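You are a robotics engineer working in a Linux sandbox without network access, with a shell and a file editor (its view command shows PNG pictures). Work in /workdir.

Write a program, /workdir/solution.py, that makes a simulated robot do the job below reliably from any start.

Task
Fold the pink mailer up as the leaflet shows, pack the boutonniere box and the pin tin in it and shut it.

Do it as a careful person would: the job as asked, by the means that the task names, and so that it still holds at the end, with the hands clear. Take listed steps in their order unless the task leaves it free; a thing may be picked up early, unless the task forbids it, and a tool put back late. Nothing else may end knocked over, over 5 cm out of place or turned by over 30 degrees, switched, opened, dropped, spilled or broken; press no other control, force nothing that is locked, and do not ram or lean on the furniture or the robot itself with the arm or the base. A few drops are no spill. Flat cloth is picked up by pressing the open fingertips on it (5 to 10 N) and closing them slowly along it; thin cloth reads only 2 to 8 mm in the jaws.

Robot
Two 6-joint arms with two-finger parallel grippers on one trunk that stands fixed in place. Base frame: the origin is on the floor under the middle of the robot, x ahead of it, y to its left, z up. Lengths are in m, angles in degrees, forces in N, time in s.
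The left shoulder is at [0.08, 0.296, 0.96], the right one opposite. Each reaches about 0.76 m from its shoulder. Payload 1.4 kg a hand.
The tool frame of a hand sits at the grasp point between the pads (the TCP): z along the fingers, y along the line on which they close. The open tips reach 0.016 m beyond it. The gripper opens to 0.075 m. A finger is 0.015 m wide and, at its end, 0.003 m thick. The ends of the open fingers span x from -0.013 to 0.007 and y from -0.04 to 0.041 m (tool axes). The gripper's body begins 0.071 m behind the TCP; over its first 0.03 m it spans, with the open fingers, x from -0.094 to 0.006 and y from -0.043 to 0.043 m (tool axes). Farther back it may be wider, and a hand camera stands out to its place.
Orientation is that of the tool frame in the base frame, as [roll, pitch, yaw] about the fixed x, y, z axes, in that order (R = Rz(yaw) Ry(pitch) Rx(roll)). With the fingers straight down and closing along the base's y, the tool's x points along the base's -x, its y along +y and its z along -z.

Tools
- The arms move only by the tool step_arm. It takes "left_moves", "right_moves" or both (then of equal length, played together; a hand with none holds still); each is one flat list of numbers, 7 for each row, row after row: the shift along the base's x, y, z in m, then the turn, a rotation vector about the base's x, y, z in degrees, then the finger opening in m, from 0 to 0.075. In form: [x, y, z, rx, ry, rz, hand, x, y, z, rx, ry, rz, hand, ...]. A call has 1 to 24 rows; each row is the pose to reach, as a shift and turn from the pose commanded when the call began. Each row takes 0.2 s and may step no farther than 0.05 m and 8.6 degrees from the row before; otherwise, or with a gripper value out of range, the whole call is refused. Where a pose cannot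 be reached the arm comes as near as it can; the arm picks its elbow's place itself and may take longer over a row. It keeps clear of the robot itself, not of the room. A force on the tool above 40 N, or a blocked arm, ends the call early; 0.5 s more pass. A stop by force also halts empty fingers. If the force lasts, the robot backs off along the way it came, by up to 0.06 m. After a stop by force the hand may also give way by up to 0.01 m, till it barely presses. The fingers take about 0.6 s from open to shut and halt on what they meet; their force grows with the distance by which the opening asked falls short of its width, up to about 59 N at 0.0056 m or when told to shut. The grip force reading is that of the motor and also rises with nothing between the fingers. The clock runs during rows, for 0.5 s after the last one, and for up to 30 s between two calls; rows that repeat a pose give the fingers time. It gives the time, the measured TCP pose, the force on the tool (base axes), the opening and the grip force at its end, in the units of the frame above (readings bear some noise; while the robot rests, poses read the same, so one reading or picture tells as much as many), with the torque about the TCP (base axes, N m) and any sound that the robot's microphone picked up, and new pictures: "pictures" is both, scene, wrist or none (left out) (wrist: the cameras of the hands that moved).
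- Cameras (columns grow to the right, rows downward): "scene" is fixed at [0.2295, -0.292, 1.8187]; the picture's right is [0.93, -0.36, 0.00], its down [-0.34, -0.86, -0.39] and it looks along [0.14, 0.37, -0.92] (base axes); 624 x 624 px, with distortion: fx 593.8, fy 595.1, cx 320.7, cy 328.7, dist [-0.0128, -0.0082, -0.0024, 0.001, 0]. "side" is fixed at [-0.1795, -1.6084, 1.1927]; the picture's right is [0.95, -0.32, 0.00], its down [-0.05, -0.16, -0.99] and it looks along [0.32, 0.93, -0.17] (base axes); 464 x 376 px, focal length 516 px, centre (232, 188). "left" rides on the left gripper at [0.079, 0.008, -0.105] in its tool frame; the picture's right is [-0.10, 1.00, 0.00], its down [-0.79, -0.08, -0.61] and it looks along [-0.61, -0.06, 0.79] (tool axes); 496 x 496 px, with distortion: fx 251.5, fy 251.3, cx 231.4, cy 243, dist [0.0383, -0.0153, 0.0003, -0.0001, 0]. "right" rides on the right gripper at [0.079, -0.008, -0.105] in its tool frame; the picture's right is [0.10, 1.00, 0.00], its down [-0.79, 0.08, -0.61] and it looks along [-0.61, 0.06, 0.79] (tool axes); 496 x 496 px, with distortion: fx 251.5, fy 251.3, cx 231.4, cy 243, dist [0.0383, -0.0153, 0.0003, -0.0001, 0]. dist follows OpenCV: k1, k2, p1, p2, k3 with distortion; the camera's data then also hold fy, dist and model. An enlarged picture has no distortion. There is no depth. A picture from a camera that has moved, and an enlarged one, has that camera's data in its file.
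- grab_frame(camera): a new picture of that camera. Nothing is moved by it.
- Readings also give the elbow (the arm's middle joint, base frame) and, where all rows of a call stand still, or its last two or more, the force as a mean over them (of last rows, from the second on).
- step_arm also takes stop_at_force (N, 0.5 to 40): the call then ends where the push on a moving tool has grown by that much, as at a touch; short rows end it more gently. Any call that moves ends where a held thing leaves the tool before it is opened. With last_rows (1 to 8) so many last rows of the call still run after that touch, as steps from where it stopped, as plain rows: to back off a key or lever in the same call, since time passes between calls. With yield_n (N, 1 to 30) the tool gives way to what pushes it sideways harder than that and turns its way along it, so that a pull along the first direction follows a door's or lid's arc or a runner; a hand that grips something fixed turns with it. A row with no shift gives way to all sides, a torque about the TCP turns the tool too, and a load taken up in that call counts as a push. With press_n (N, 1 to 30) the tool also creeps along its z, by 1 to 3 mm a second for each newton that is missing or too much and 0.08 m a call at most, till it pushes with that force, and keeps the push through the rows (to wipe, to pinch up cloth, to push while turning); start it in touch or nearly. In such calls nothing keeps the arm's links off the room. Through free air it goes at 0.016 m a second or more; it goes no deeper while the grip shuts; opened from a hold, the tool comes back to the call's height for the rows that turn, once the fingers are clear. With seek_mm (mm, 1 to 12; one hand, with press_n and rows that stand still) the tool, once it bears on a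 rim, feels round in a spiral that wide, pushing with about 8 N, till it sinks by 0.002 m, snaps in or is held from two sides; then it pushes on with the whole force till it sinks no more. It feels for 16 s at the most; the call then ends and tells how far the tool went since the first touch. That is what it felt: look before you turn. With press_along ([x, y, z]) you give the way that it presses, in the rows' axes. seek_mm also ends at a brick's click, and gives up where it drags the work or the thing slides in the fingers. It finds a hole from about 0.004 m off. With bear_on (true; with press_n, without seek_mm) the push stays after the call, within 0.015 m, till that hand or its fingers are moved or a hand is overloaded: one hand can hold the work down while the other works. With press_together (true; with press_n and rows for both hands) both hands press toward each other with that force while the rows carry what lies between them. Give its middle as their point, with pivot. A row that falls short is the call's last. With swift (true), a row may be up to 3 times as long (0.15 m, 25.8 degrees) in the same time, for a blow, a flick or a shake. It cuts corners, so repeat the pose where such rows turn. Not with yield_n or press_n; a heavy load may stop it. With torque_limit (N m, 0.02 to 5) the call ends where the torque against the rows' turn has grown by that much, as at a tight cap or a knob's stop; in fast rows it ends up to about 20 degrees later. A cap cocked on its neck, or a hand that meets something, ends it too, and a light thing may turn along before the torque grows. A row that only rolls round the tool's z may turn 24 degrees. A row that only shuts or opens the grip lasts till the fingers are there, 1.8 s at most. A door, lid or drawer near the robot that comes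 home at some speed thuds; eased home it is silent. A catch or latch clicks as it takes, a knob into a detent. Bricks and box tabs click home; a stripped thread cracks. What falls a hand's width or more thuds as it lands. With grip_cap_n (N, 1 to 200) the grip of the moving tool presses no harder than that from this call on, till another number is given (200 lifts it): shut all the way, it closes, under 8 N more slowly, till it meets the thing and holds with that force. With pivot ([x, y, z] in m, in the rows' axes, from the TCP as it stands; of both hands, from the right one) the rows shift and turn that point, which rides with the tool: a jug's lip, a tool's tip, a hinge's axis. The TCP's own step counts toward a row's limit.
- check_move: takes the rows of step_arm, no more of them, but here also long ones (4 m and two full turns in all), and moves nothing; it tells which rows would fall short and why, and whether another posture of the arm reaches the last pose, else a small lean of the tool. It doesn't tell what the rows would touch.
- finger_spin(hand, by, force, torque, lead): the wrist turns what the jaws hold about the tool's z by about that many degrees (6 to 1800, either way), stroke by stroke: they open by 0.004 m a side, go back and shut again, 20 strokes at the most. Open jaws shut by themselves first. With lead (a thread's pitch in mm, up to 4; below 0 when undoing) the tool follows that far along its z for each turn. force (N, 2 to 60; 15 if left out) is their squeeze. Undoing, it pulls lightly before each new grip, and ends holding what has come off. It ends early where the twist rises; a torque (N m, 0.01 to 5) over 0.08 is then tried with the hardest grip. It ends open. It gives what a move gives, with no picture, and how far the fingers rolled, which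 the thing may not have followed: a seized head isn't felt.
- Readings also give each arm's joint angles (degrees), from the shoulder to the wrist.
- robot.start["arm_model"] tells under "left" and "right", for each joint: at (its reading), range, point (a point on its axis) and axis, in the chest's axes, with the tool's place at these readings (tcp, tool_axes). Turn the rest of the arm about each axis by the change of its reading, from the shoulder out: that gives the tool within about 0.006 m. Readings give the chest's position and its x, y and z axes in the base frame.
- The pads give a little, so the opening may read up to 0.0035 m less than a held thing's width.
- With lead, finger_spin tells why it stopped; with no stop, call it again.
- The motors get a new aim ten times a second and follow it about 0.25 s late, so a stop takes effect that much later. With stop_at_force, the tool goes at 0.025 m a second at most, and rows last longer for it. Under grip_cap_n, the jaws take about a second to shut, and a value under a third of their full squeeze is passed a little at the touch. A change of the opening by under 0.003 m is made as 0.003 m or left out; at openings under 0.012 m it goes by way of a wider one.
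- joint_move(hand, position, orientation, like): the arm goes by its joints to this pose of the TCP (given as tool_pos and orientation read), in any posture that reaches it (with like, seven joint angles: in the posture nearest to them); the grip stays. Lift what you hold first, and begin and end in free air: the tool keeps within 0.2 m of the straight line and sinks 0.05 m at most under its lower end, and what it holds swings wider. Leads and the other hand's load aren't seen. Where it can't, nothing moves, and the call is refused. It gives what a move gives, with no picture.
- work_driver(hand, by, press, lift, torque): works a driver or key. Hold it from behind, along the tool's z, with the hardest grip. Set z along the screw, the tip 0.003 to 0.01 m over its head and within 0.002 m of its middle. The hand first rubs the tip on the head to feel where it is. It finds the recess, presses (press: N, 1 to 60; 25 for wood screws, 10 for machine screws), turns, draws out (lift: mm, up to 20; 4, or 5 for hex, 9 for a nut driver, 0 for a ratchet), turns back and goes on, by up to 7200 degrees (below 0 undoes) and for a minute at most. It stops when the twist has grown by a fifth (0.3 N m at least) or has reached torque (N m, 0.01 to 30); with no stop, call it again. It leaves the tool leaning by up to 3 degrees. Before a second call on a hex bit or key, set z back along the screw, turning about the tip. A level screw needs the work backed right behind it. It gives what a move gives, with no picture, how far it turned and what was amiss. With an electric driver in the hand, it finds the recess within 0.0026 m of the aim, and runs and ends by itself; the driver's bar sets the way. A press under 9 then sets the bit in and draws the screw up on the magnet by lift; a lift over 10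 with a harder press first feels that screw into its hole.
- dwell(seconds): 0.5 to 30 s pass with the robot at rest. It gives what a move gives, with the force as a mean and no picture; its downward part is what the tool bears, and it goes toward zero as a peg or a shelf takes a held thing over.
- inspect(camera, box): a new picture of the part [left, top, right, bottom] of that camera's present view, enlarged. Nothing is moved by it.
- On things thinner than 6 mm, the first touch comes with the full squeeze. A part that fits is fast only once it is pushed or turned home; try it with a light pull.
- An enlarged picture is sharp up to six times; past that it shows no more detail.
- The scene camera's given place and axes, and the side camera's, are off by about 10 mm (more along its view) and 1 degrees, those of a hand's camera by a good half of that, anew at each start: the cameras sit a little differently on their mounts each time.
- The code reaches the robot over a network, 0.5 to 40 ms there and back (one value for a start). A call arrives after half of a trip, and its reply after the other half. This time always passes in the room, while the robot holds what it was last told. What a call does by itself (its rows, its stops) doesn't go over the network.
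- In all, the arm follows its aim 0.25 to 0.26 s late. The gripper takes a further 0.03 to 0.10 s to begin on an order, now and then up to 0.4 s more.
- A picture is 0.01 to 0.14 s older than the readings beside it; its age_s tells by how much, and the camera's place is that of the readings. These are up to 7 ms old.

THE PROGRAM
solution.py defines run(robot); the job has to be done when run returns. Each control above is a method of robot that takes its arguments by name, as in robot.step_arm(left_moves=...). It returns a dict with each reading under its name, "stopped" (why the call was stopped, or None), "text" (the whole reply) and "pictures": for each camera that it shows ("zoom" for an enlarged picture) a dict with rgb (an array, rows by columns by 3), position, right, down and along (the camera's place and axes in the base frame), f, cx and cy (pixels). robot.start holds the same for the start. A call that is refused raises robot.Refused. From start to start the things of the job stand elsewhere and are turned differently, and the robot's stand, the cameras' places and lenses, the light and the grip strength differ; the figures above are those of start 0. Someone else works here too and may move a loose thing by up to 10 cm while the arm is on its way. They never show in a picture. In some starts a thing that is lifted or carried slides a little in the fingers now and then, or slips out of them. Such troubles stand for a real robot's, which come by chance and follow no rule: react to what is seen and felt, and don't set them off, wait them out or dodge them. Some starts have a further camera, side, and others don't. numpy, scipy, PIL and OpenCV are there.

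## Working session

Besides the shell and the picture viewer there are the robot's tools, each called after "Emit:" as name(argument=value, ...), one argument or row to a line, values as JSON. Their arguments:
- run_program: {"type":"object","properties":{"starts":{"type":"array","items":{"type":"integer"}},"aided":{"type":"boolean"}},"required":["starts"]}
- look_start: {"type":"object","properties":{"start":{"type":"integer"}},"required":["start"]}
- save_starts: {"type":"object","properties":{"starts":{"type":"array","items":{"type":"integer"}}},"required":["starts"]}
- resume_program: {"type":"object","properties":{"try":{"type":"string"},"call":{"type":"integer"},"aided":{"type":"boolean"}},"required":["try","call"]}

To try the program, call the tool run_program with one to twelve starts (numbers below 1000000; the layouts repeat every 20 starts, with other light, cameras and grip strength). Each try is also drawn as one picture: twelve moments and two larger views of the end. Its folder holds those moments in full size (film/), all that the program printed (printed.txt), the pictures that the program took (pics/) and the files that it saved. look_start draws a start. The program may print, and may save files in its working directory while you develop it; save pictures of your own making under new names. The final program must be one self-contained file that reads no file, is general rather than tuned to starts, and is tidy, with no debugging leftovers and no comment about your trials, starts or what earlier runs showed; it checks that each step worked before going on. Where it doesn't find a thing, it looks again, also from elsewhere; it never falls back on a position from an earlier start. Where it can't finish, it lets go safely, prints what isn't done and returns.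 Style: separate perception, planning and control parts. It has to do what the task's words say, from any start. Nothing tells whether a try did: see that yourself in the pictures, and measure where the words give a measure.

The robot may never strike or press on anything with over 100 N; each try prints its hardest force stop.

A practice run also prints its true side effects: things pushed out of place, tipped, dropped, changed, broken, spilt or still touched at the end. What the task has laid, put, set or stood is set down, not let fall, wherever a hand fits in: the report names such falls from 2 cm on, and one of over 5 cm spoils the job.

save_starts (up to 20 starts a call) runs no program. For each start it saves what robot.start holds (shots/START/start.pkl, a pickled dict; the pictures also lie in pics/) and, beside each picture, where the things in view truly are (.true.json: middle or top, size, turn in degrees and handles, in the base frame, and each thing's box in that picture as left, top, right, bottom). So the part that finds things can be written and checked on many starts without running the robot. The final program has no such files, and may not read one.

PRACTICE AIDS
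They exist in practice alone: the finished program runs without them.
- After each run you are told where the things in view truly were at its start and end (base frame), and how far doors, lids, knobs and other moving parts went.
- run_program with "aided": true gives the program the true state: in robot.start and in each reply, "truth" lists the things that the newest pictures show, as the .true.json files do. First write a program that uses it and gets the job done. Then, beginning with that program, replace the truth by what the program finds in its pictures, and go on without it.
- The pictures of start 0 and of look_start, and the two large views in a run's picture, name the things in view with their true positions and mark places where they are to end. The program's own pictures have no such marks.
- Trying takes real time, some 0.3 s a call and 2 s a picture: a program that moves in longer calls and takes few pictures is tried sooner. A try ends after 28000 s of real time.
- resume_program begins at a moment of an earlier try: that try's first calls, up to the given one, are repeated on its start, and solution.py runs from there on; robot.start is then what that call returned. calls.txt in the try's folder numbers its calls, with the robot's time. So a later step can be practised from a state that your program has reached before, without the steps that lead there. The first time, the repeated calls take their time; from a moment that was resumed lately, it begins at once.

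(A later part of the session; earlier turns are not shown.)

```bash
cd /workdir; cat src/e_job.py
```

```text
from d_control import *

# ======================================================================================
# The job
# ======================================================================================


class Unfinished(Exception):
    """A step could not be done."""


class Hands:
    """What all steps share: looking, going out and back, holding the card down, trying again."""

    def __init__(self, robot):
        self.belief = Belief({hand: Chain(robot.start, hand) for hand in SIDE})
        self.arms, self.eyes = Arms(robot, self.belief), Eyes(robot, self.belief)
        self.planner, self.holder = None, None

    def angle(self, hinge):
        return self.belief.angles[hinge]

    def about(self, hinge, doubt):
        return self.angle(hinge), self.angle(hinge) - doubt, self.angle(hinge) + doubt

    def picture(self, camera):
        return self.eyes.whole(camera, self.arms.reply)

    def look(self, *hands, shift=2.5, **doubts):
        return self.eyes.look(self.arms.reply, ["scene", *hands], shift, doubts)

    def glance(self, hand, shift=0.7, **doubts):
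        return self.eyes.look(self.arms.reply, [hand], shift, doubts)[0]

    def withdraw(self, *hands):
        """Up, and out to where the hand's camera overlooks the mailer."""
        ways, middle = {}, self.planner.home[1] if self.planner else 0
        for hand in hands:
            station = Aim(vec(380, middle + 225 * SIDE[hand], 175), jaws_along(hand, 35, 10), OPEN)
            ways[hand] = self.arms.way_over(hand, station, 175, WORLD)
        self.arms.play(ways, grip_cap_n=200)
        for hand in hands:
            self.arms.resync(hand)
            self.arms.trail[hand] = [self.arms.sent[hand]]

    def approach(self, hand, aim, height=150.0):
        """Go to an aim near the card and check from there that the card lies as believed."""
        self.arms.over(hand, aim, height)
        self.arms.move(hand, [aim] * 2)
        before = self.belief.pose
        self.glance(hand)
        if norm((self.belief.pose - before) * [1, 1, 3]) > 20:
            raise Blocked("the mailer has moved")

    @contextmanager
    def holding(self, hand, aim, force, lead_in=25.0, height=150.0):
        """Keep the card from sliding: a shut finger comes in along its axis and presses on it."""
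        aim = aim._replace(tip=aim.tip + standoff(aim.axes, UP))
        self.approach(hand, aim.back(lead_in), height)
        self.arms.move(hand, [aim.back(15)], step=12)
        aim = self.arms.touch(hand, aim)
        with self.pressing(hand, aim, force):
            yield
        self.arms.move(hand, [aim.plus(0, 0, 8).back(lead_in)], step=20)
        self.withdraw(hand)

    @contextmanager
    def pressing(self, hand, aim, force):
        force = vec(*force)
        self.arms.move(hand, [aim.pushing(force * k) for k in (0.25, 0.5, 0.75, 1)], step=6)
        self.holder = hand
        yield
        self.holder = None
        self.arms.move(hand, [aim.pushing(force * k) for k in (0.75, 0.5, 0.25, 0)], step=6)
        if not aim.width:
            self.arms.move(hand, [aim.plus(0, 0, 8)], step=5)

    def back_off(self, *hands):
        """After a mishap: the working hand goes back the way it came, then the one that holds."""
        for hand in sorted(hands, key=lambda hand: hand == self.holder):
            self.arms.retreat(hand)
        if self.holder in hands:
            self.holder = None

    def achieve(self, what, hand, act, check, good, enough=None, tries=3):
        """Act and look till the result is good; after the last try, enough will do."""
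        for _ in range(tries):
            if good():
                return
            try:
                act()
            except Blocked:
                self.back_off(hand)
            check()
        if not (enough or good)():
            raise Unfinished(what)

    def bend(self, what, hand, act, hinge, doubt, good, enough, **others):
        """Work a hinge till it rests at an angle that is good, or in the end at least enough."""
        self.achieve(what, hand, act, lambda: self.look(hand, **{hinge: doubt}, **others),
                     lambda: self.angle(hinge) >= good, lambda: self.angle(hinge) >= enough)


class Job(Hands):
    def __init__(self, robot):
        super().__init__(robot)
        self.places, self.first = {}, LEFT

    def steps(self):
        return [
            ("find the mailer", self.survey),
            ("slide the mailer before the robot", self.position),
            ("lift the lid", self.lift_lid),
            ("loosen the walls from the table", self.loosen_walls),
            ("fold up the back wall", self.back_wall),
            ("fold up the front wall", self.front_wall),
            ("fold in the first two ears", self.first_ears),
            ("fold in the other ears and roll the first side wall", self.first_side),
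            ("roll the second side wall", self.second_side),
            ("pack the boutonniere box", lambda: self.pack(BOX)),
            ("pack the pin tin", lambda: self.pack(TIN)),
            ("fold in the lid's wings", self.wings),
            ("tuck in and shut the lid", self.shut),
        ]

    # ---- Looking round

    def stand_aside(self):
        ways = {}
        for hand, s in SIDE.items():
            p, R, _ = self.arms.sent[hand]
            ways[hand] = [(vec(*p[:2], max(p[2], 965)), R, OPEN), (vec(170, 600 * s, 990), rz(60 * s) @ DOWN, OPEN)]
        self.arms.play(ways)

    def come_in(self):
        self.arms.play({hand: [(vec(360, 200 * s, 970), DOWN, OPEN)] for hand, s in SIDE.items()})

    def calibrate(self):
        """Show both hands' cameras the blank from several postures. Returns how well it fitted."""
        views = {hand: [] for hand in SIDE}
        for x, y, z, jaws, lean in [(360, 140, 130, jaws_across, (0, 0)), (420, 120, 70, jaws_across, (25, 10)),
                                    (400, 160, 90, jaws_across, (5, 45)), (420, 120, 150, jaws_along, (45, 0)),
                                    (360, 140, 70, jaws_along, (25, 25)), (380, 160, 70, jaws_along, (5, 0))]:
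            self.arms.play({hand: [(*Aim(vec(x, y * s, z), jaws(hand, *lean)).tool(WORLD), OPEN)] * 2
                            for hand, s in SIDE.items()}, picture=True)
            for hand in SIDE:
                views[hand].append(View(hand, self.arms.reply["pictures"][hand], self.arms.reply))
        for hand in SIDE:
            self.belief.see_fingertips(views[hand])
        shares = [[self.belief.see(view) for view in pair] for pair in zip(*views.values())]
        return np.median(shares, 0).min()

    def survey(self):
        blank = self.belief.clone()
        for _ in range(3):
            self.belief.adopt(blank)
            self.stand_aside()
            scene = self.picture("scene")
            self.belief.expect_pose(vec(400, 0, 0), 50, 20)
            self.belief.expect_pose(self.belief.search(scene, range(-180, 180, 5))[0], 12, 3)
            share = self.belief.see(scene)
            self.look(shift=0)
            self.come_in()
            if share > 0.4 and self.calibrate() > 0.5:
                break
            self.withdraw(*SIDE)
        else:
            raise Unfinished("the flat mailer is not to be seen")
        self.withdraw(*SIDE)
        self.belief.place(scene)
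        covers = [to_world(self.belief.pose, corner_points(name)) for name in NAMES]
        for thing in (BOX, TIN):
            self.places[thing] = find_thing(scene, thing, (450, 60), (320, 480))
            if self.places[thing] is None:
                self.locate(thing)
            covers.append(thing_points(thing, self.places[thing]))
        self.planner = Planner(self.belief, Room(scene, covers))
        self.look(*SIDE)

    def locate(self, thing):
        """Find the box or the tin on the table: as the arms stand, with them aside, then by hand."""
        hand, table = thing.packer, ((450, 60), (320, 480))
        place = find_thing(self.picture("scene"), thing, *table)
        if place is None:
            self.stand_aside()
            place = find_thing(self.picture("scene"), thing, *table)
            self.come_in()
            for x, y in ((400, 300), (500, 300), (400, 150)):
                if place is None:
                    self.arms.move(hand, [Aim(vec(x, y * SIDE[hand], 230), jaws_across(hand), OPEN)] * 2, WORLD)
                    place = find_thing(self.picture(hand), thing, (x + 40, y * SIDE[hand]), (200, 200))
            self.withdraw(*SIDE)
        if place is None:
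            raise Unfinished(f"the {thing.name} is not to be seen")
        self.places[thing] = place

    # ---- Carrying the box and the tin

    def holds(self, thing):
        return abs(self.arms.width(thing.packer) - thing.width) < 5

    def pick(self, thing, backs, obstacles=None):
        """Take a thing from the table and lift it a little. Returns the grasp and its lean back.
        Where the hand's camera cannot make it out, a second look from above has to do."""
        hand, arms, checked = thing.packer, self.arms, False
        for _ in range(5):
            place = self.places[thing]
            choices = [choice for choice in self.planner.grasps(thing, place, backs, obstacles)[:5] if choice[0] > -25]
            if not (choices and choices[0][0] > 12) and self.planner.can_hook(thing, place):
                self.draw_in(thing)
                continue
            reached = (c for c in choices if arms.can_reach(hand, grasp(thing, place, *c[1:]), 175, WORLD))
            choice = next(reached, choices[0] if choices else None)
            if choice is None:
                raise Unfinished(f"the {thing.name} is out of reach")
            _, yaw, back = choice
            above = grasp(thing, place, yaw, back).plus(0, 0, 55)
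            arms.over(hand, above, 175, WORLD)
            arms.move(hand, [above] * 2, WORLD)
            view = self.picture(hand)
            self.belief.see(view)
            seen = find_thing(view, thing, place[:2], (50, 50))
            if seen is None and checked:
                seen = place
            if seen is not None:
                self.places[thing], turn = seen, wrap(seen[2] - place[2], 180)
                if norm(seen[:2] - place[:2]) > 25 or abs(turn) > 15:
                    continue
                aim = grasp(thing, seen, yaw + turn, back)
                arms.move(hand, [aim.plus(0, 0, 35), aim.plus(0, 0, 6)], WORLD, step=12)
                arms.settle(hand, aim, WORLD)
                arms.jaws(hand, thing.width - 16, 15)
                aim = aim._replace(jaws=thing.width - 16)
                if self.holds(thing):
                    arms.move(hand, [aim.plus(0, 0, 18)], WORLD, step=10)
                if self.holds(thing):
                    return aim, back
                arms.jaws(hand, OPEN)
            self.withdraw(hand)
            self.locate(thing)
            checked = norm(self.places[thing][:2] - place[:2]) < 8
        raise Unfinished(f"the {thing.name} could not be picked up")

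    def draw_in(self, thing):
        """Hook two fingertips behind a thing that lies too far out, and draw it nearer."""
        hand, arms = thing.packer, self.arms
        hook, drawn = self.planner.hook(thing, self.places[thing])
        arms.over(hand, hook.plus(0, 0, 40), 90, WORLD)
        arms.settle(hand, hook, WORLD)
        arms.move(hand, [drawn, drawn._replace(tip=(3 * drawn.tip + hook.tip) / 4).plus(0, 0, 45)], WORLD, step=10)
        self.withdraw(hand)
        self.look()
        self.locate(thing)

    def set_down(self, thing, aim, frame=None):
        """Lower a carried thing and let go. Returns whether it was still in the fingers."""
        hand, arms = thing.packer, self.arms
        aim = aim._replace(jaws=thing.width - 16)
        if self.holds(thing):
            arms.resync(hand)
            arms.move(hand, [aim.plus(0, 0, 12)], frame, step=12)
            arms.settle(hand, aim.plus(0, 0, 1), frame)
        held = self.holds(thing)
        arms.jaws(hand, thing.width + 8)
        arms.move(hand, [aim.opened(thing.width + 8).plus(0, 0, 85)], frame, step=12)
        self.withdraw(hand)
        return held

    def park(self, thing, spot):
        """Move a thing out of the way of the folding, to where it can be packed from."""
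        hand = thing.packer
        backs = [back for back in (-25, 0, 20, 35) if self.planner.grasps(thing, spot, [back])[0][0] > 0]
        aim, back = self.pick(thing, backs or [35])
        end = grasp(thing, spot, self.planner.grasps(thing, spot, [back])[0][1], back)._replace(jaws=aim.jaws)
        self.arms.move(hand, [aim.plus(0, 0, 22), end.plus(0, 0, 22)], WORLD, step=20, turn=6)
        self.places[thing] = spot
        if not self.set_down(thing, end, WORLD):
            self.locate(thing)

    def pack(self, thing):
        hand, arms = thing.packer, self.arms
        for _ in range(3):
            self.recentre()
            aim, _ = self.pick(thing, [35], self.planner.standing_card())
            berth = Aim(vec(*thing.berth, CARD + 0.5 + thing.hold), jaws_across(hand, 35), jaws=aim.jaws)
            beside = berth._replace(tip=vec(-8, 225 * SIDE[hand], thing.hold + 25))
            outward = max(0, 225 - SIDE[hand] * to_local(self.belief.pose, aim.tip)[1]) * SIDE[hand]
            way = [arms.row_for(hand, aim.plus(0, y, 25), WORLD) for y in (0, outward)]
            arms.play({hand: [*way, arms.row_for(hand, beside)]}, 20, 6)
            self.look()
            if self.holds(thing):
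                arms.move(hand, [beside.level(berth.tip[2] + 80), berth.plus(-6, 0, 80)], step=20)
                held = self.set_down(thing, berth)
            else:
                held = False
                arms.jaws(hand, OPEN)
                self.withdraw(hand)
            scene = self.look()[0]
            middle = to_world(self.belief.pose, [0, 0, 0])[:2]
            if held or find_thing(scene, thing, middle, (40, 60), CARD) is not None:
                return
            self.locate(thing)
        raise Unfinished(f"the {thing.name} is not in the mailer")

    # ---- Placing the flat blank

    def prise(self, flap, good=17):
        """Bend a flat flap up far enough for a finger to get under it."""
        _, back, hand = self.planner.prise(flap, self.belief.pose, self.belief.angles)
        (path, span), arms, top = prise_path(flap, hand, back), self.arms, 34

        def act():
            self.approach(hand, path(-2.5).plus(0, 0, 35), 60 if arms.here(hand).tip[2] < 100 else 150)
            z = arms.touch(hand, path(-2.5)).tip[2]

            def at(roll, width, jaws, force=20):
                return path(roll).level(z)._replace(width=width, jaws=jaws, force=(0, 0, -force))

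            arms.move(hand, [at(-2.5, OPEN, OPEN, 10), at(-2.5, OPEN, OPEN)])
            arms.move(hand, [at(-2.5, span, span - 8)] * 5, grip_cap_n=10)
            width, roll = arms.width(hand), -2.5
            if width > span - 6:
                arms.move(hand, [at(a, width - a / 25, span - 14) for a in np.linspace(roll, top, 7)[1:]])
< truncated lines 324-515 >
            entry = path(start).plus(12 if wall == "B" else -14, 0, 0)
            self.approach(hand, entry.plus(-10, 45 * s, 0) if wall == "B" else entry.plus(0, 0, 30))
            arms.move(hand, [entry], step=10)
            lead = arms.follow(hand, path, [start, *np.linspace(start + 10, 157, 13)])
            arms.wait(10)
            arms.ease_back(hand, path, range(147, 70, -10), lead)
            arms.move(hand, [path(72).back(20).plus(0, 0, 60)], step=12)
            self.withdraw(hand)

        now = self.angle(wall)
        self.bend("an ear does not stay in", hand, act, ear, (92, -30, 120), 72, 55, **{wall: (now - 3, now - 18, 96)})

    def first_ears(self):
        self.recentre()
        if min(self.angle(self.first[0] + ear) for ear in ("FE", "BE")) < 72:
            with self.base_held(OTHER[self.first]):
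                for wall in "FB":
                    self.ear(self.first, wall)

    def flatten_wing(self, hand):
        arms, wing = self.arms, hand[0] + "W"

        def act():
            path = unwing_path(hand, self.belief.angles)
            self.approach(hand, path(0).plus(-15, 0, 0).back(30))
            arms.move(hand, [path(0).plus(-15, 0, 0)])
            lead = arms.follow(hand, path, np.linspace(0, 1, 6), most=22)
            arms.wait(5)
            arms.ease_back(hand, path, (0.8, 0.6, 0.4, 0.2), lead)
            arms.move(hand, [path(0.2).back(60)], step=10)
            self.withdraw(hand)

        def check():
            giving = "L" if "B" in self.eyes.fixed else "B"
            self.look(hand, **{giving: self.about(giving, 12), wing: (-4, -24, 34)})

        self.achieve("a wing stands in the side wall's way", hand, act, check,
                     lambda: self.angle(wing) < 4, lambda: self.angle(wing) < 10)

    def square_walls(self, hand):
        """A side wall closes only between upright walls. The back wall must stop just short of
        square, or the wing above it catches the side wall as it swings by."""
        arms, s, goal, bows = self.arms, SIDE[hand], 88.5, [5.0]

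        def set_back():
            wall, lid = self.angle("B"), self.angle("L")
            start = tuck_hook(hand, wall, lid)
            if wall < goal:
                end = tuck_hook(hand, goal, lid + bows[-1])
            else:
                end = tuck_hook(hand, goal - 1, lid - 1).plus(50 - CARD, 0, 0)
            arms.move(hand, [tuck_hook(hand, 90, 0)._replace(tip=vec(0, 200 * s, 280))])
            arms.over(hand, start.plus(16, 0, 0), 280)
            arms.settle(hand, start.plus(8, 0, 0))
            arms.move(hand, [end], step=5)
            arms.settle(hand, end)
            arms.wait(2)
            clear = tuck_hook(hand, goal, lid).plus(20, 0, 0)
            arms.move(hand, [clear], step=4)
            arms.move(hand, [clear.plus(0, 0, 45)], step=10)
            arms.move(hand, [clear._replace(tip=vec(-30, 200 * s, 260))])
            self.withdraw(hand)

        def check_back():
            self.look(hand, B=(goal, 66, 102))
            bows.append(np.clip(bows[-1] + 2 * (goal - self.angle("B")), 0, 16))

        def push_front():
            def at(a):
                axes = jaws_along(hand, 28, 28)
                return Aim(on_panel({"F": a}, "F", [-108, 60 * s, 0]) + standoff(axes, outside({"F": a}, "F")), axes)

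            entry = at(self.angle("F")).plus(-12, 0, 0)
            self.approach(hand, entry)
            arms.move(hand, [at(90).plus(10, -4 * s, 4)], step=4)
            arms.wait(3)
            arms.move(hand, [entry], step=3)
            self.withdraw(hand)

        self.achieve("the back wall leans out", hand, set_back, check_back,
                     lambda: 86.5 < self.angle("B") < 91, lambda: self.angle("B") > 82, tries=4)
        self.bend("the front wall leans out", hand, push_front, "F", (88, 66, 104), 84.5, 80)

    def side_wall(self, hand):
        """Three passes: stand the outer wall up, crease its top, roll the inner wall into its slots."""
        arms, s = self.arms, SIDE[hand]
        outer, top, inner = (hand[0] + k for k in "OTI")

        def folds():
            return [self.angle(k) for k in (outer, top, inner)]

        def stand_up():
            path = wall_path(hand, raise_stages(self.angle(inner)))
            self.approach(hand, path(0).plus(0, 18 * s, 22))
            arms.settle(hand, path(0).plus(0, 18 * s, 2))
            arms.move(hand, [path(0).plus(0, 0, 1)], step=5)
            lead = arms.follow(hand, path, [1, 1.5, *np.arange(2, 5.1, 0.5)], most=12)
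            arms.wait(3)
            arms.ease_back(hand, path, (4.5, 4, 3.5, 3, 2.6), lead)
            arms.move(hand, [path(2.6).plus(0, 25 * s, 10)] * 2)

        def crease():
            self.square_walls(hand)
            path = wall_path(hand, crease_stages(*folds()))
            self.near(hand, path(0).plus(0, 20 * s, 0))
            arms.settle(hand, path(0))
            lead = arms.follow(hand, path, np.arange(1, 6.1, 0.5), most=20)
            ridge = path(7).plus(*lead * [1, 1, 0])
            arms.move(hand, [ridge.pushing((0, 0, -force)) for force in (8, 14, 20, 26)], step=6)
            arms.wait(8)
            arms.move(hand, [ridge.pushing((0, 0, -force)) for force in (20, 14, 8)], step=6)
            arms.ease_back(hand, path, np.arange(7.5, 12.1, 0.5), lead * 0.6)
            arms.move(hand, [path(12).plus(0, 20 * s, 20)] * 2)

        def roll():
            self.square_walls(hand)
            path = wall_path(hand, roll_stages(*folds()))
            self.near(hand, path(0).back(35))
            arms.settle(hand, path(0))
            arms.follow(hand, path, np.arange(1, 8.1, 0.5), most=12)
            astride = Aim(vec(-12, 84.8 * s, path(8).tip[2]), path(8).axes, 18)
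            self.latch(hand, astride)
            astride = arms.here(hand).opened(min(OPEN, max(26, arms.width(hand) + 8)))
            arms.jaws(hand, astride.width)
            arms.resync(hand)
            arms.move(hand, [astride, astride.plus(0, 0, 70)], step=15)
            self.withdraw(hand)

        def check_roll():
            if "click" in arms.heard:
                self.belief.expect(top, 80, 3)
                self.look(hand, **{outer: (90, 80, 94), inner: (99, 85, 110)})
            else:
                self.belief.expect(top, 45, 8)
                self.look(hand, **{outer: (52, 20, 94), inner: (65, 0, 134)})

        def latched():
            return self.angle(outer) > 83 and self.angle(top) + self.angle(inner) > 166

        def check_crease():
            self.belief.expect(top, 40, 5)
            self.look(hand, **{outer: (42, 10, 70), inner: (30, -30, 60)})
            self.belief.loosen(**{top: 20, inner: 20})
            self.look(hand, shift=0)

        self.flatten_wing(hand)
        self.belief.loosen(**{top: 2})
        self.bend("a side wall does not stand up", hand, stand_up, outer, (46, 0, 70), 30, 22,
                  **{inner: (self.angle(inner) + 7, 0, 50)})
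        self.achieve("the top of a side wall is not creased", hand, crease, check_crease,
                     lambda: self.angle(top) > 36, lambda: self.angle(top) + self.angle(inner) > 52, tries=2)
        self.achieve("a side wall's tabs do not hold", hand, roll, check_roll, latched)
        square = {outer: 90, "F": 90, "B": 89.5, hand[0] + "FE": 90, hand[0] + "BE": 90}
        for hinge, angle in (square | {top: 80, inner: 99}).items():
            self.belief.expect(hinge, angle, 0.7)
            self.eyes.fixed.add(hinge)

    def near(self, hand, aim):
        """Go to an aim beside the mailer: straight if the hand is there already, else from above."""
        if norm(self.arms.tip(hand) - aim.tip) > 110:
            self.approach(hand, aim)
        self.arms.move(hand, [aim], step=15)
        self.arms.resync(hand)

    def latch(self, hand, astride):
        """Pinch the two walls together, then draw the inner one down till its tabs click."""
        arms = self.arms
        arms.heard = ""
        for _ in range(4):
            arms.move(hand, [astride], step=6)
            if arms.jaws(hand, 2, 9) > 24:
                break
            if arms.width(hand) > 10.8:
                arms.jaws(hand, 2, 35)
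                arms.jaws(hand, 15)
                arms.jaws(hand, 2, 9)
            pinch = arms.here(hand)
            arms.resync(hand)
            for force in (6, 12, 18, 24, 30):
                done = "click" in arms.heard
                arms.move(hand, [pinch.pushing((0, 0, -force))], step=4)
                if done:
                    break
            arms.move(hand, [pinch], step=5)
            arms.jaws(hand, 18)
            if "click" in arms.heard:
                break

    def top_held(self, hand):
        """Pressing on a side wall's top also seats its tabs."""
        return self.holding(hand, Aim(vec(-5, 87 * SIDE[hand], 68), jaws_across(hand, 5, 28)), (0, 0, -29), 35)

    def first_side(self):
        hand = OTHER[self.first]
        self.recentre()
        if hand[0] + "O" not in self.eyes.fixed:
            with self.base_held(self.first):
                for wall in "FB":
                    self.ear(hand, wall)
                self.side_wall(hand)

    def second_side(self):
        self.recentre()
        if self.first[0] + "O" not in self.eyes.fixed:
            with self.base_held(OTHER[self.first]):
                self.side_wall(self.first)

    # ---- The lid

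    def wings(self):
        arms = self.arms
        self.recentre()
        self.eyes.fixed.discard("L")
        for hand, s in SIDE.items():
            wing = hand[0] + "W"

            def act():
                path, start = wing_path(hand, self.belief.angles), self.angle(wing)
                self.approach(hand, path(start).plus(16, 45 * s, 20), 170)
                arms.move(hand, [path(start).plus(16, 0, 0)], step=12)
                arms.settle(hand, path(start).plus(4, 0, 0))
                lead = arms.follow(hand, path, np.linspace(start + 8, 157, 15), most=16)
                arms.wait(10)
                arms.ease_back(hand, path, range(147, 70, -10), lead)
                arms.move(hand, [path(72).plus(0, 50 * s, 20)], step=12)
                self.withdraw(hand)

            if self.angle(wing) < 87:
                with self.front_gripped(OTHER[hand]) as aim, \
                        self.pressing(OTHER[hand], aim, (0, 4.5 * s, -14)):
                    self.bend("a wing does not stay in", hand, act, wing, (92, -14, 116), 87, 80, L=self.about("L", 12))

    def shut(self):
        hand, arms = LEFT, self.arms

        def crease_tuck():
            grip = tuck_grip(hand, self.angle("L"), self.angle("K")).opened(50)
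            arms.move(hand, [grip.back(70).plus(0, 60, 0), grip.back(70)])
            arms.resync(hand)
            arms.move(hand, [grip.back(70)] * 2)
            self.glance(hand)
            lid, tuck = self.angle("L"), self.angle("K")
            arms.settle(hand, tuck_grip(hand, lid, tuck).opened(50))
            if 1 < arms.jaws(hand, 0, 30) < 7:
                arms.move(hand, [tuck_grip(hand, lid - 12 * u, tuck + (92 - tuck) * u) for u in np.linspace(0, 1, 14)[1:]])
                arms.wait(10)
                arms.move(hand, [tuck_grip(hand, lid - 12 * u, 55 + 37 * u) for u in np.linspace(1, 0, 7)[1:]])
                tuck = 55
            arms.jaws(hand, 40)
            arms.move(hand, [tuck_grip(hand, lid, tuck).opened(40).back(70)] * 2, step=15)
            arms.resync(hand)

        def swing():
            path = shut_path(hand, self.angle("L"), self.angle("K"))
            arms.move(hand, [path(0).plus(0, 0, 55)])
            arms.resync(hand)
            arms.move(hand, [path(0).plus(0, 0, 20)], step=15)
            arms.settle(hand, path(0).plus(0, 0, 4))
            lead = arms.follow(hand, path, np.arange(0, 10.1, 0.5), most=14, gain=0.6)
            path = lid_home_path(hand, path(10).width)
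            arms.follow(hand, path, (72, 74, 76, 78, 82, 86, 89, 90), most=8, gain=0.5, lead=lead / 2)
            arms.wait(2)
            arms.move(hand, [path(90).pushing((0, 0, 0)).plus(0, 0, up) for up in (4, 20, 100)], step=10)
            self.withdraw(hand)

        def press():
            def at(a):
                return Aim(on_panel({"B": 90.5, "L": a}, "L", [215, 0, -2]), jaws_across(hand, 15, 15))

            start = self.angle("L")
            self.approach(hand, at(start).plus(0, 0, 30))
            for a, force in zip(np.linspace(min(start + 5, 90), 90, 5), (2, 4, 6, 9, 12)):
                arms.move(hand, [at(a).pushing((0, 0, -force))], step=4)
            arms.wait(8)
            arms.move(hand, [at(90).plus(0, 0, 5)], step=5)
            self.withdraw(hand)

        def check_swing():
            self.belief.expect("K", 100, 8)
            self.look(hand, L=(88, 0, 94), K=(90, 30, 134))

        self.recentre()
        with self.top_held(hand):
            arms.wait(1)
        with self.top_held(OTHER[hand]):
            self.bend("the tuck is not creased", hand, crease_tuck, "K", (53, -6, 76), 44, 36, L=self.about("L", 14))
            self.achieve("the tuck is not inside the front wall", hand, swing, check_swing, lambda: self.angle("L") > 70)
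            self.achieve("the lid is not quite shut", hand, press, check_swing, lambda: self.angle("L") > 87.5,
                         lambda: self.angle("L") > 84)
        arms.wait(5)
        self.look(*SIDE, L=(90, 40, 94))
        if self.angle("L") < 84:
            raise Blocked("the lid has sprung up")

    # ---- All of it

    def find_again(self):
        """Look with every hinge in doubt that is not latched; if that fails, with the arms aside."""
        doubts = {k: (a, a - 30, min(a + 20, 120)) for k, a in self.belief.angles.items()
                  if k not in self.eyes.fixed and k[1:] != "T" and abs(a) > 4}
        try:
            self.look(*SIDE, shift=8, **doubts)
        except Lost:
            self.stand_aside()
            try:
                self.look(shift=8, **doubts)
            finally:
                self.come_in()
                self.withdraw(*SIDE)

    def do(self, step):
        """Run a step; after a mishap, back off, look, and take the step up again."""
        reason = None
        for _ in range(5):
            try:
                if reason and self.planner:
                    self.find_again()
                return step()
            except Mishap as why:
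                reason = why
                self.back_off(*SIDE)
        raise Unfinished(reason)


def run(robot):
    job = Job(robot)
    steps = job.steps()
    for index, (_, step) in enumerate(steps):
        try:
            job.do(step)
        except (Unfinished, robot.Refused) as why:
            with suppress(robot.Refused):
                job.back_off(*SIDE)
            print(f"Stopped: {why}. Not done:", "; ".join(name for name, _ in steps[index:]))
            return
    print("The mailer is folded, packed and shut.")
```

```bash
cd /workdir; sed -n 322,518p src/e_job.py
```

```text
            if width > span - 6:
                arms.move(hand, [at(a, width - a / 25, span - 14) for a in np.linspace(roll, top, 7)[1:]])
                arms.wait(4)
                roll = top
            rolls = np.linspace(roll, min(roll, top - 20), 4)
            arms.move(hand, [at(roll, 70, OPEN)] * 2 + [at(a, OPEN, OPEN, f) for a, f in zip(rolls[1:], (12, 6, 0))],
                      grip_cap_n=200)
            arms.move(hand, [at(rolls[-1], OPEN, OPEN, 0).plus(0, 0, 4)], step=4)
            arms.move(hand, [path(rolls[-1]).plus(0, 0, 30), path(-2.5).plus(0, 0, 55), path(-2.5).plus(0, 0, 55)], step=15)
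            arms.resync(hand)

        if self.angle(flap) < good:
            self.achieve("a flap does not come off the table", hand, act,
                         lambda: self.look(hand, **{flap: (min(self.angle(flap) + 9, 22), 0, 34)}),
                         lambda: self.angle(flap) >= good, lambda: self.angle(flap) >= RAISED, tries=4)
            self.withdraw(hand)

    def scoop(self, flap, back):
        """Take a raised side flap by its faces. Returns whether it is in the jaws."""
        hand, arms, s = side_of(flap), self.arms, SIDE[side_of(flap)]

        def at(u, *shift):
            aim = scoop_path(flap, self.angle(flap), back)(u).plus(*shift)
            return aim.riding(PANELS[flap][0], {}, self.belief.angles)

        self.approach(hand, at(0, 0, 28 * s, 25))
        arms.settle(hand, at(0, 0, 28 * s, 1))
        arms.move(hand, [at(u, 0, 0, 0) for u in np.linspace(0, 1, 6)], step=5)
        return 1 < arms.jaws(hand, 0, 25) < 7

    def drag(self, slide):
        """Slide the mailer along the table by a flap."""
        hand, arms, flap = side_of(slide.flap), self.arms, slide.flap
        for _ in range(2 if self.scoop(flap, slide.hold_back) else 0):
            held, start = arms.here(hand), self.belief.pose
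            arms.resync(hand)
            arms.play({hand: [arms.row_for(hand, held, pose) for pose in glide(start, slide.goal, 6)]}, 10, 2.5)
            self.belief.expect_pose(slide.goal, 8, 4)
            self.look(**{flap: (40, 20, 52)})
            if self.lies_at(slide.goal, 6, 2):
                break
        arms.jaws(hand, 8)
        path = scoop_path(flap, 20, slide.hold_back)
        arms.move(hand, [path(u) for u in (0.75, 0.5, 0.25, 0)] + [path(0).plus(0, 35 * SIDE[hand], 3)], step=6)
        self.withdraw(hand)
        self.look(*SIDE, shift=6, **{flap: (24, 0, 40)})

    def lies_at(self, goal, shift, turn):
        return near_pose(self.belief.pose, goal, shift, turn)

    def position(self):
        for _ in range(5):
            self.first, slide, moves = self.planner.arrange(self.belief.pose, self.belief.angles, self.places)
            for thing, spot in moves.items():
                self.park(thing, spot)
            if slide is None:
                return
            self.prise(slide.flap)
            self.drag(slide)
            scene = self.picture("scene")
            for thing, place in self.places.items():
                seen = find_thing(scene, thing, place[:2], (120, 120))
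                self.places[thing] = place if seen is None else seen
        raise Unfinished("the blank does not lie where it can be folded")

    # ---- Back and front wall

    def swing_lid(self, top, seconds, rest):
        """Push the lid from behind to an angle, hold it there, and let it come back to rest."""
        hand, arms, wall = self.first, self.arms, self.angle("B")
        path, beside, start = behind_lid(hand, wall)
        self.approach(hand, beside.level(max(beside.tip[2], 40)))
        arms.settle(hand, beside)
        arms.move(hand, [path(a) for a in np.linspace(start, max(start, wall - 12), 4)], step=10)
        lead = arms.follow(hand, path, [*np.linspace(wall, top, 10), top, top], most=32)
        arms.wait(seconds)
        arms.ease_back(hand, path, np.linspace(top - 9, rest - 22, 9), lead)
        arms.move(hand, [path(rest - 22).plus(0, 135 * SIDE[hand], 0)], step=20)
        self.belief.loosen(lBE=3, rBE=3)
        self.withdraw(hand)

    def lift_lid(self):
        """The lid is lifted by a wing till it stays ajar, then pushed on from behind. That gives
        the back wall its first crease. A side flap is raised beforehand, as a handle for later."""
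        hand, arms, s = self.first, self.arms, SIDE[self.first]
        wing = hand[0] + "W"

        def lift():
            back, top = self.planner.lift(wing, self.belief.pose)
            if self.scoop(wing, back):
                path = lift_path(arms.here(hand), wing, self.belief.angles)
                arms.resync(hand)
                lead = arms.follow(hand, path, np.linspace(self.angle("B") + 8, top, 9), most=12)
                arms.wait(8)
                arms.ease_back(hand, path, np.linspace(top - 9, top / 2 - 8, 5), lead)
            arms.jaws(hand, 24)
            arms.move(hand, [arms.here(hand).back(60)], step=8)
            self.withdraw(hand)
            self.belief.loosen(**dict.fromkeys(("L", "K", "lBE", "rBE", OTHER[hand][0] + "W"), 2))

        if self.angle("B") < 18:
            if max(self.angle("lI"), self.angle("rI")) < RAISED:
                self.prise(OTHER[hand][0] + "I")
            self.prise(wing)
        if self.angle("B") < 40:
            with self.holding(OTHER[hand], Aim(vec(-18, -18 * s, CARD), jaws_along(OTHER[hand], 14, 17)), (0, 0, -20)):
                self.bend("the lid does not stay ajar", hand, lift, "B", (27, 0, 50), 18, 14, **{wing: (32, 0, 56)})
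                self.bend("the lid does not stay up", hand, lambda: self.swing_lid(108, 5, 52), "B", (52, 10, 76), 40, 34,
                          **{wing: (32, 0, 56)})

    def bring_out(self, x, shift, turn):
        """Slide the mailer by a side flap to a distance before the robot, if it is so far off that."""
        goal = self.planner.farthest(self.belief.pose, vec(x, *self.planner.home[1:]), self.belief.angles)
        goal[0] = max(goal[0], x - 20)
        for _ in range(3):
            if not self.lies_at(goal, shift, turn):
                flaps = [flap for flap in ("lI", "rI") if self.angle(flap) >= RAISED] or ("lI", "rI")
                slide = self.planner.slides(self.belief.pose, goal, self.belief.angles, flaps)[0][1]
                self.prise(slide.flap, RAISED)
                self.drag(slide)

    def loosen_walls(self):
        self.bring_out(LID_PLACE, 11, 5)
        for flap in ("lI", "rI", "F"):
            self.prise(flap)

    def back_wall(self):
        """Card springs back, so each wall is folded far past square and held there a while."""
        hand, s = self.first, SIDE[self.first]
        if self.angle("B") < 85:
            self.bring_out(LID_PLACE, 30, 8)
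            with self.holding(OTHER[hand], Aim(vec(0, -146 * s, CARD), jaws_across(OTHER[hand], 15, 36)), (0, 0, -24)):
                self.bend("the back wall does not stay up", hand, lambda: self.swing_lid(151, 25, 86), "B", (88, 40, 104),
                          85, 78, L=(0, -40, 12), lBE=(-14, -26, 2), rBE=(-14, -26, 2))

    def front_wall(self):
        hand, arms, s = self.first, self.arms, SIDE[self.first]

        def act():
            start = self.angle("F")
            path = front_path(hand, start)
            self.approach(hand, path(start).plus(-18, 0, 25))
            arms.settle(hand, path(start).plus(-18, 0, 1))
            arms.move(hand, [path(start).plus(-2, 0, 0)], step=5)
            lead = arms.follow(hand, path, [*np.arange(start, 60, 6), *np.linspace(max(65, start), 148, 10)])
            arms.wait(20)
            arms.ease_back(hand, path, range(140, 60, -10), lead)
            arms.move(hand, [path(65).plus(-20, 0, 40)], step=10)
            self.withdraw(hand)

        if self.angle("F") < 74:
            self.bring_out(self.planner.home[0], 12, 4)
            with self.holding(OTHER[hand], Aim(vec(24, -60 * s, CARD), jaws_along(OTHER[hand], 40, 16)), (0, 0, -26), 60):
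                self.bend("the front wall does not stay up", hand, act, "F", (81, 0, 100), 74, 66,
                          lFE=(-18, -36, 6), rFE=(-18, -36, 6))

    @contextmanager
    def front_gripped(self, hand):
        """Hold the front wall by its faces, from above."""
        arms = self.arms
        aim = Aim(on_panel(self.belief.angles, "F", [-97, 30 * SIDE[hand], CARD / 2]), jaws_along(hand, 35), 30)
        self.approach(hand, aim.plus(0, 0, 50))
        arms.settle(hand, aim)
        if not 1 < arms.jaws(hand, 0, 45) < 7:
            raise Blocked("the front wall was missed")
        arms.resync(hand)
        yield aim._replace(jaws=0)
        arms.jaws(hand, 30)
        arms.move(hand, [arms.here(hand).plus(0, 0, 60)], step=15)
        self.withdraw(hand)

    def recentre(self):
        """Slide the mailer back by its front wall if it has wandered."""
        goal = self.planner.farthest(self.belief.pose, self.planner.home, self.belief.angles)
        for _ in range(2):
            if self.lies_at(goal, 18, 6):
                break
            hand, front = LEFT if self.belief.pose[1] > goal[1] + 40 else RIGHT, self.angle("F")
            with self.front_gripped(hand) as aim:
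                way = glide(self.belief.pose, goal, 4)
                self.arms.play({hand: [self.arms.row_for(hand, aim.plus(0, 0, 2), pose) for pose in way]}, 10, 3)
                self.belief.expect_pose(goal, 8, 4)
            self.look(*SIDE, **{} if "F" in self.eyes.fixed else {"F": (front + 3, front - 10, 100)})

    # ---- Ears and side walls

    def base_held(self, hand):
        return self.holding(hand, Aim(vec(-7, 42 * SIDE[hand], CARD), jaws_across(hand, 29, 10)), (0, 0, -22), 100)

    def ear(self, hand, wall):
        arms, s, ear = self.arms, SIDE[hand], hand[0] + wall + "E"

        def act():
            path, start = ear_path(hand, wall, self.belief.angles), self.angle(ear)
            entry = path(start).plus(12 if wall == "B" else -14, 0, 0)
            self.approach(hand, entry.plus(-10, 45 * s, 0) if wall == "B" else entry.plus(0, 0, 30))
            arms.move(hand, [entry], step=10)
```

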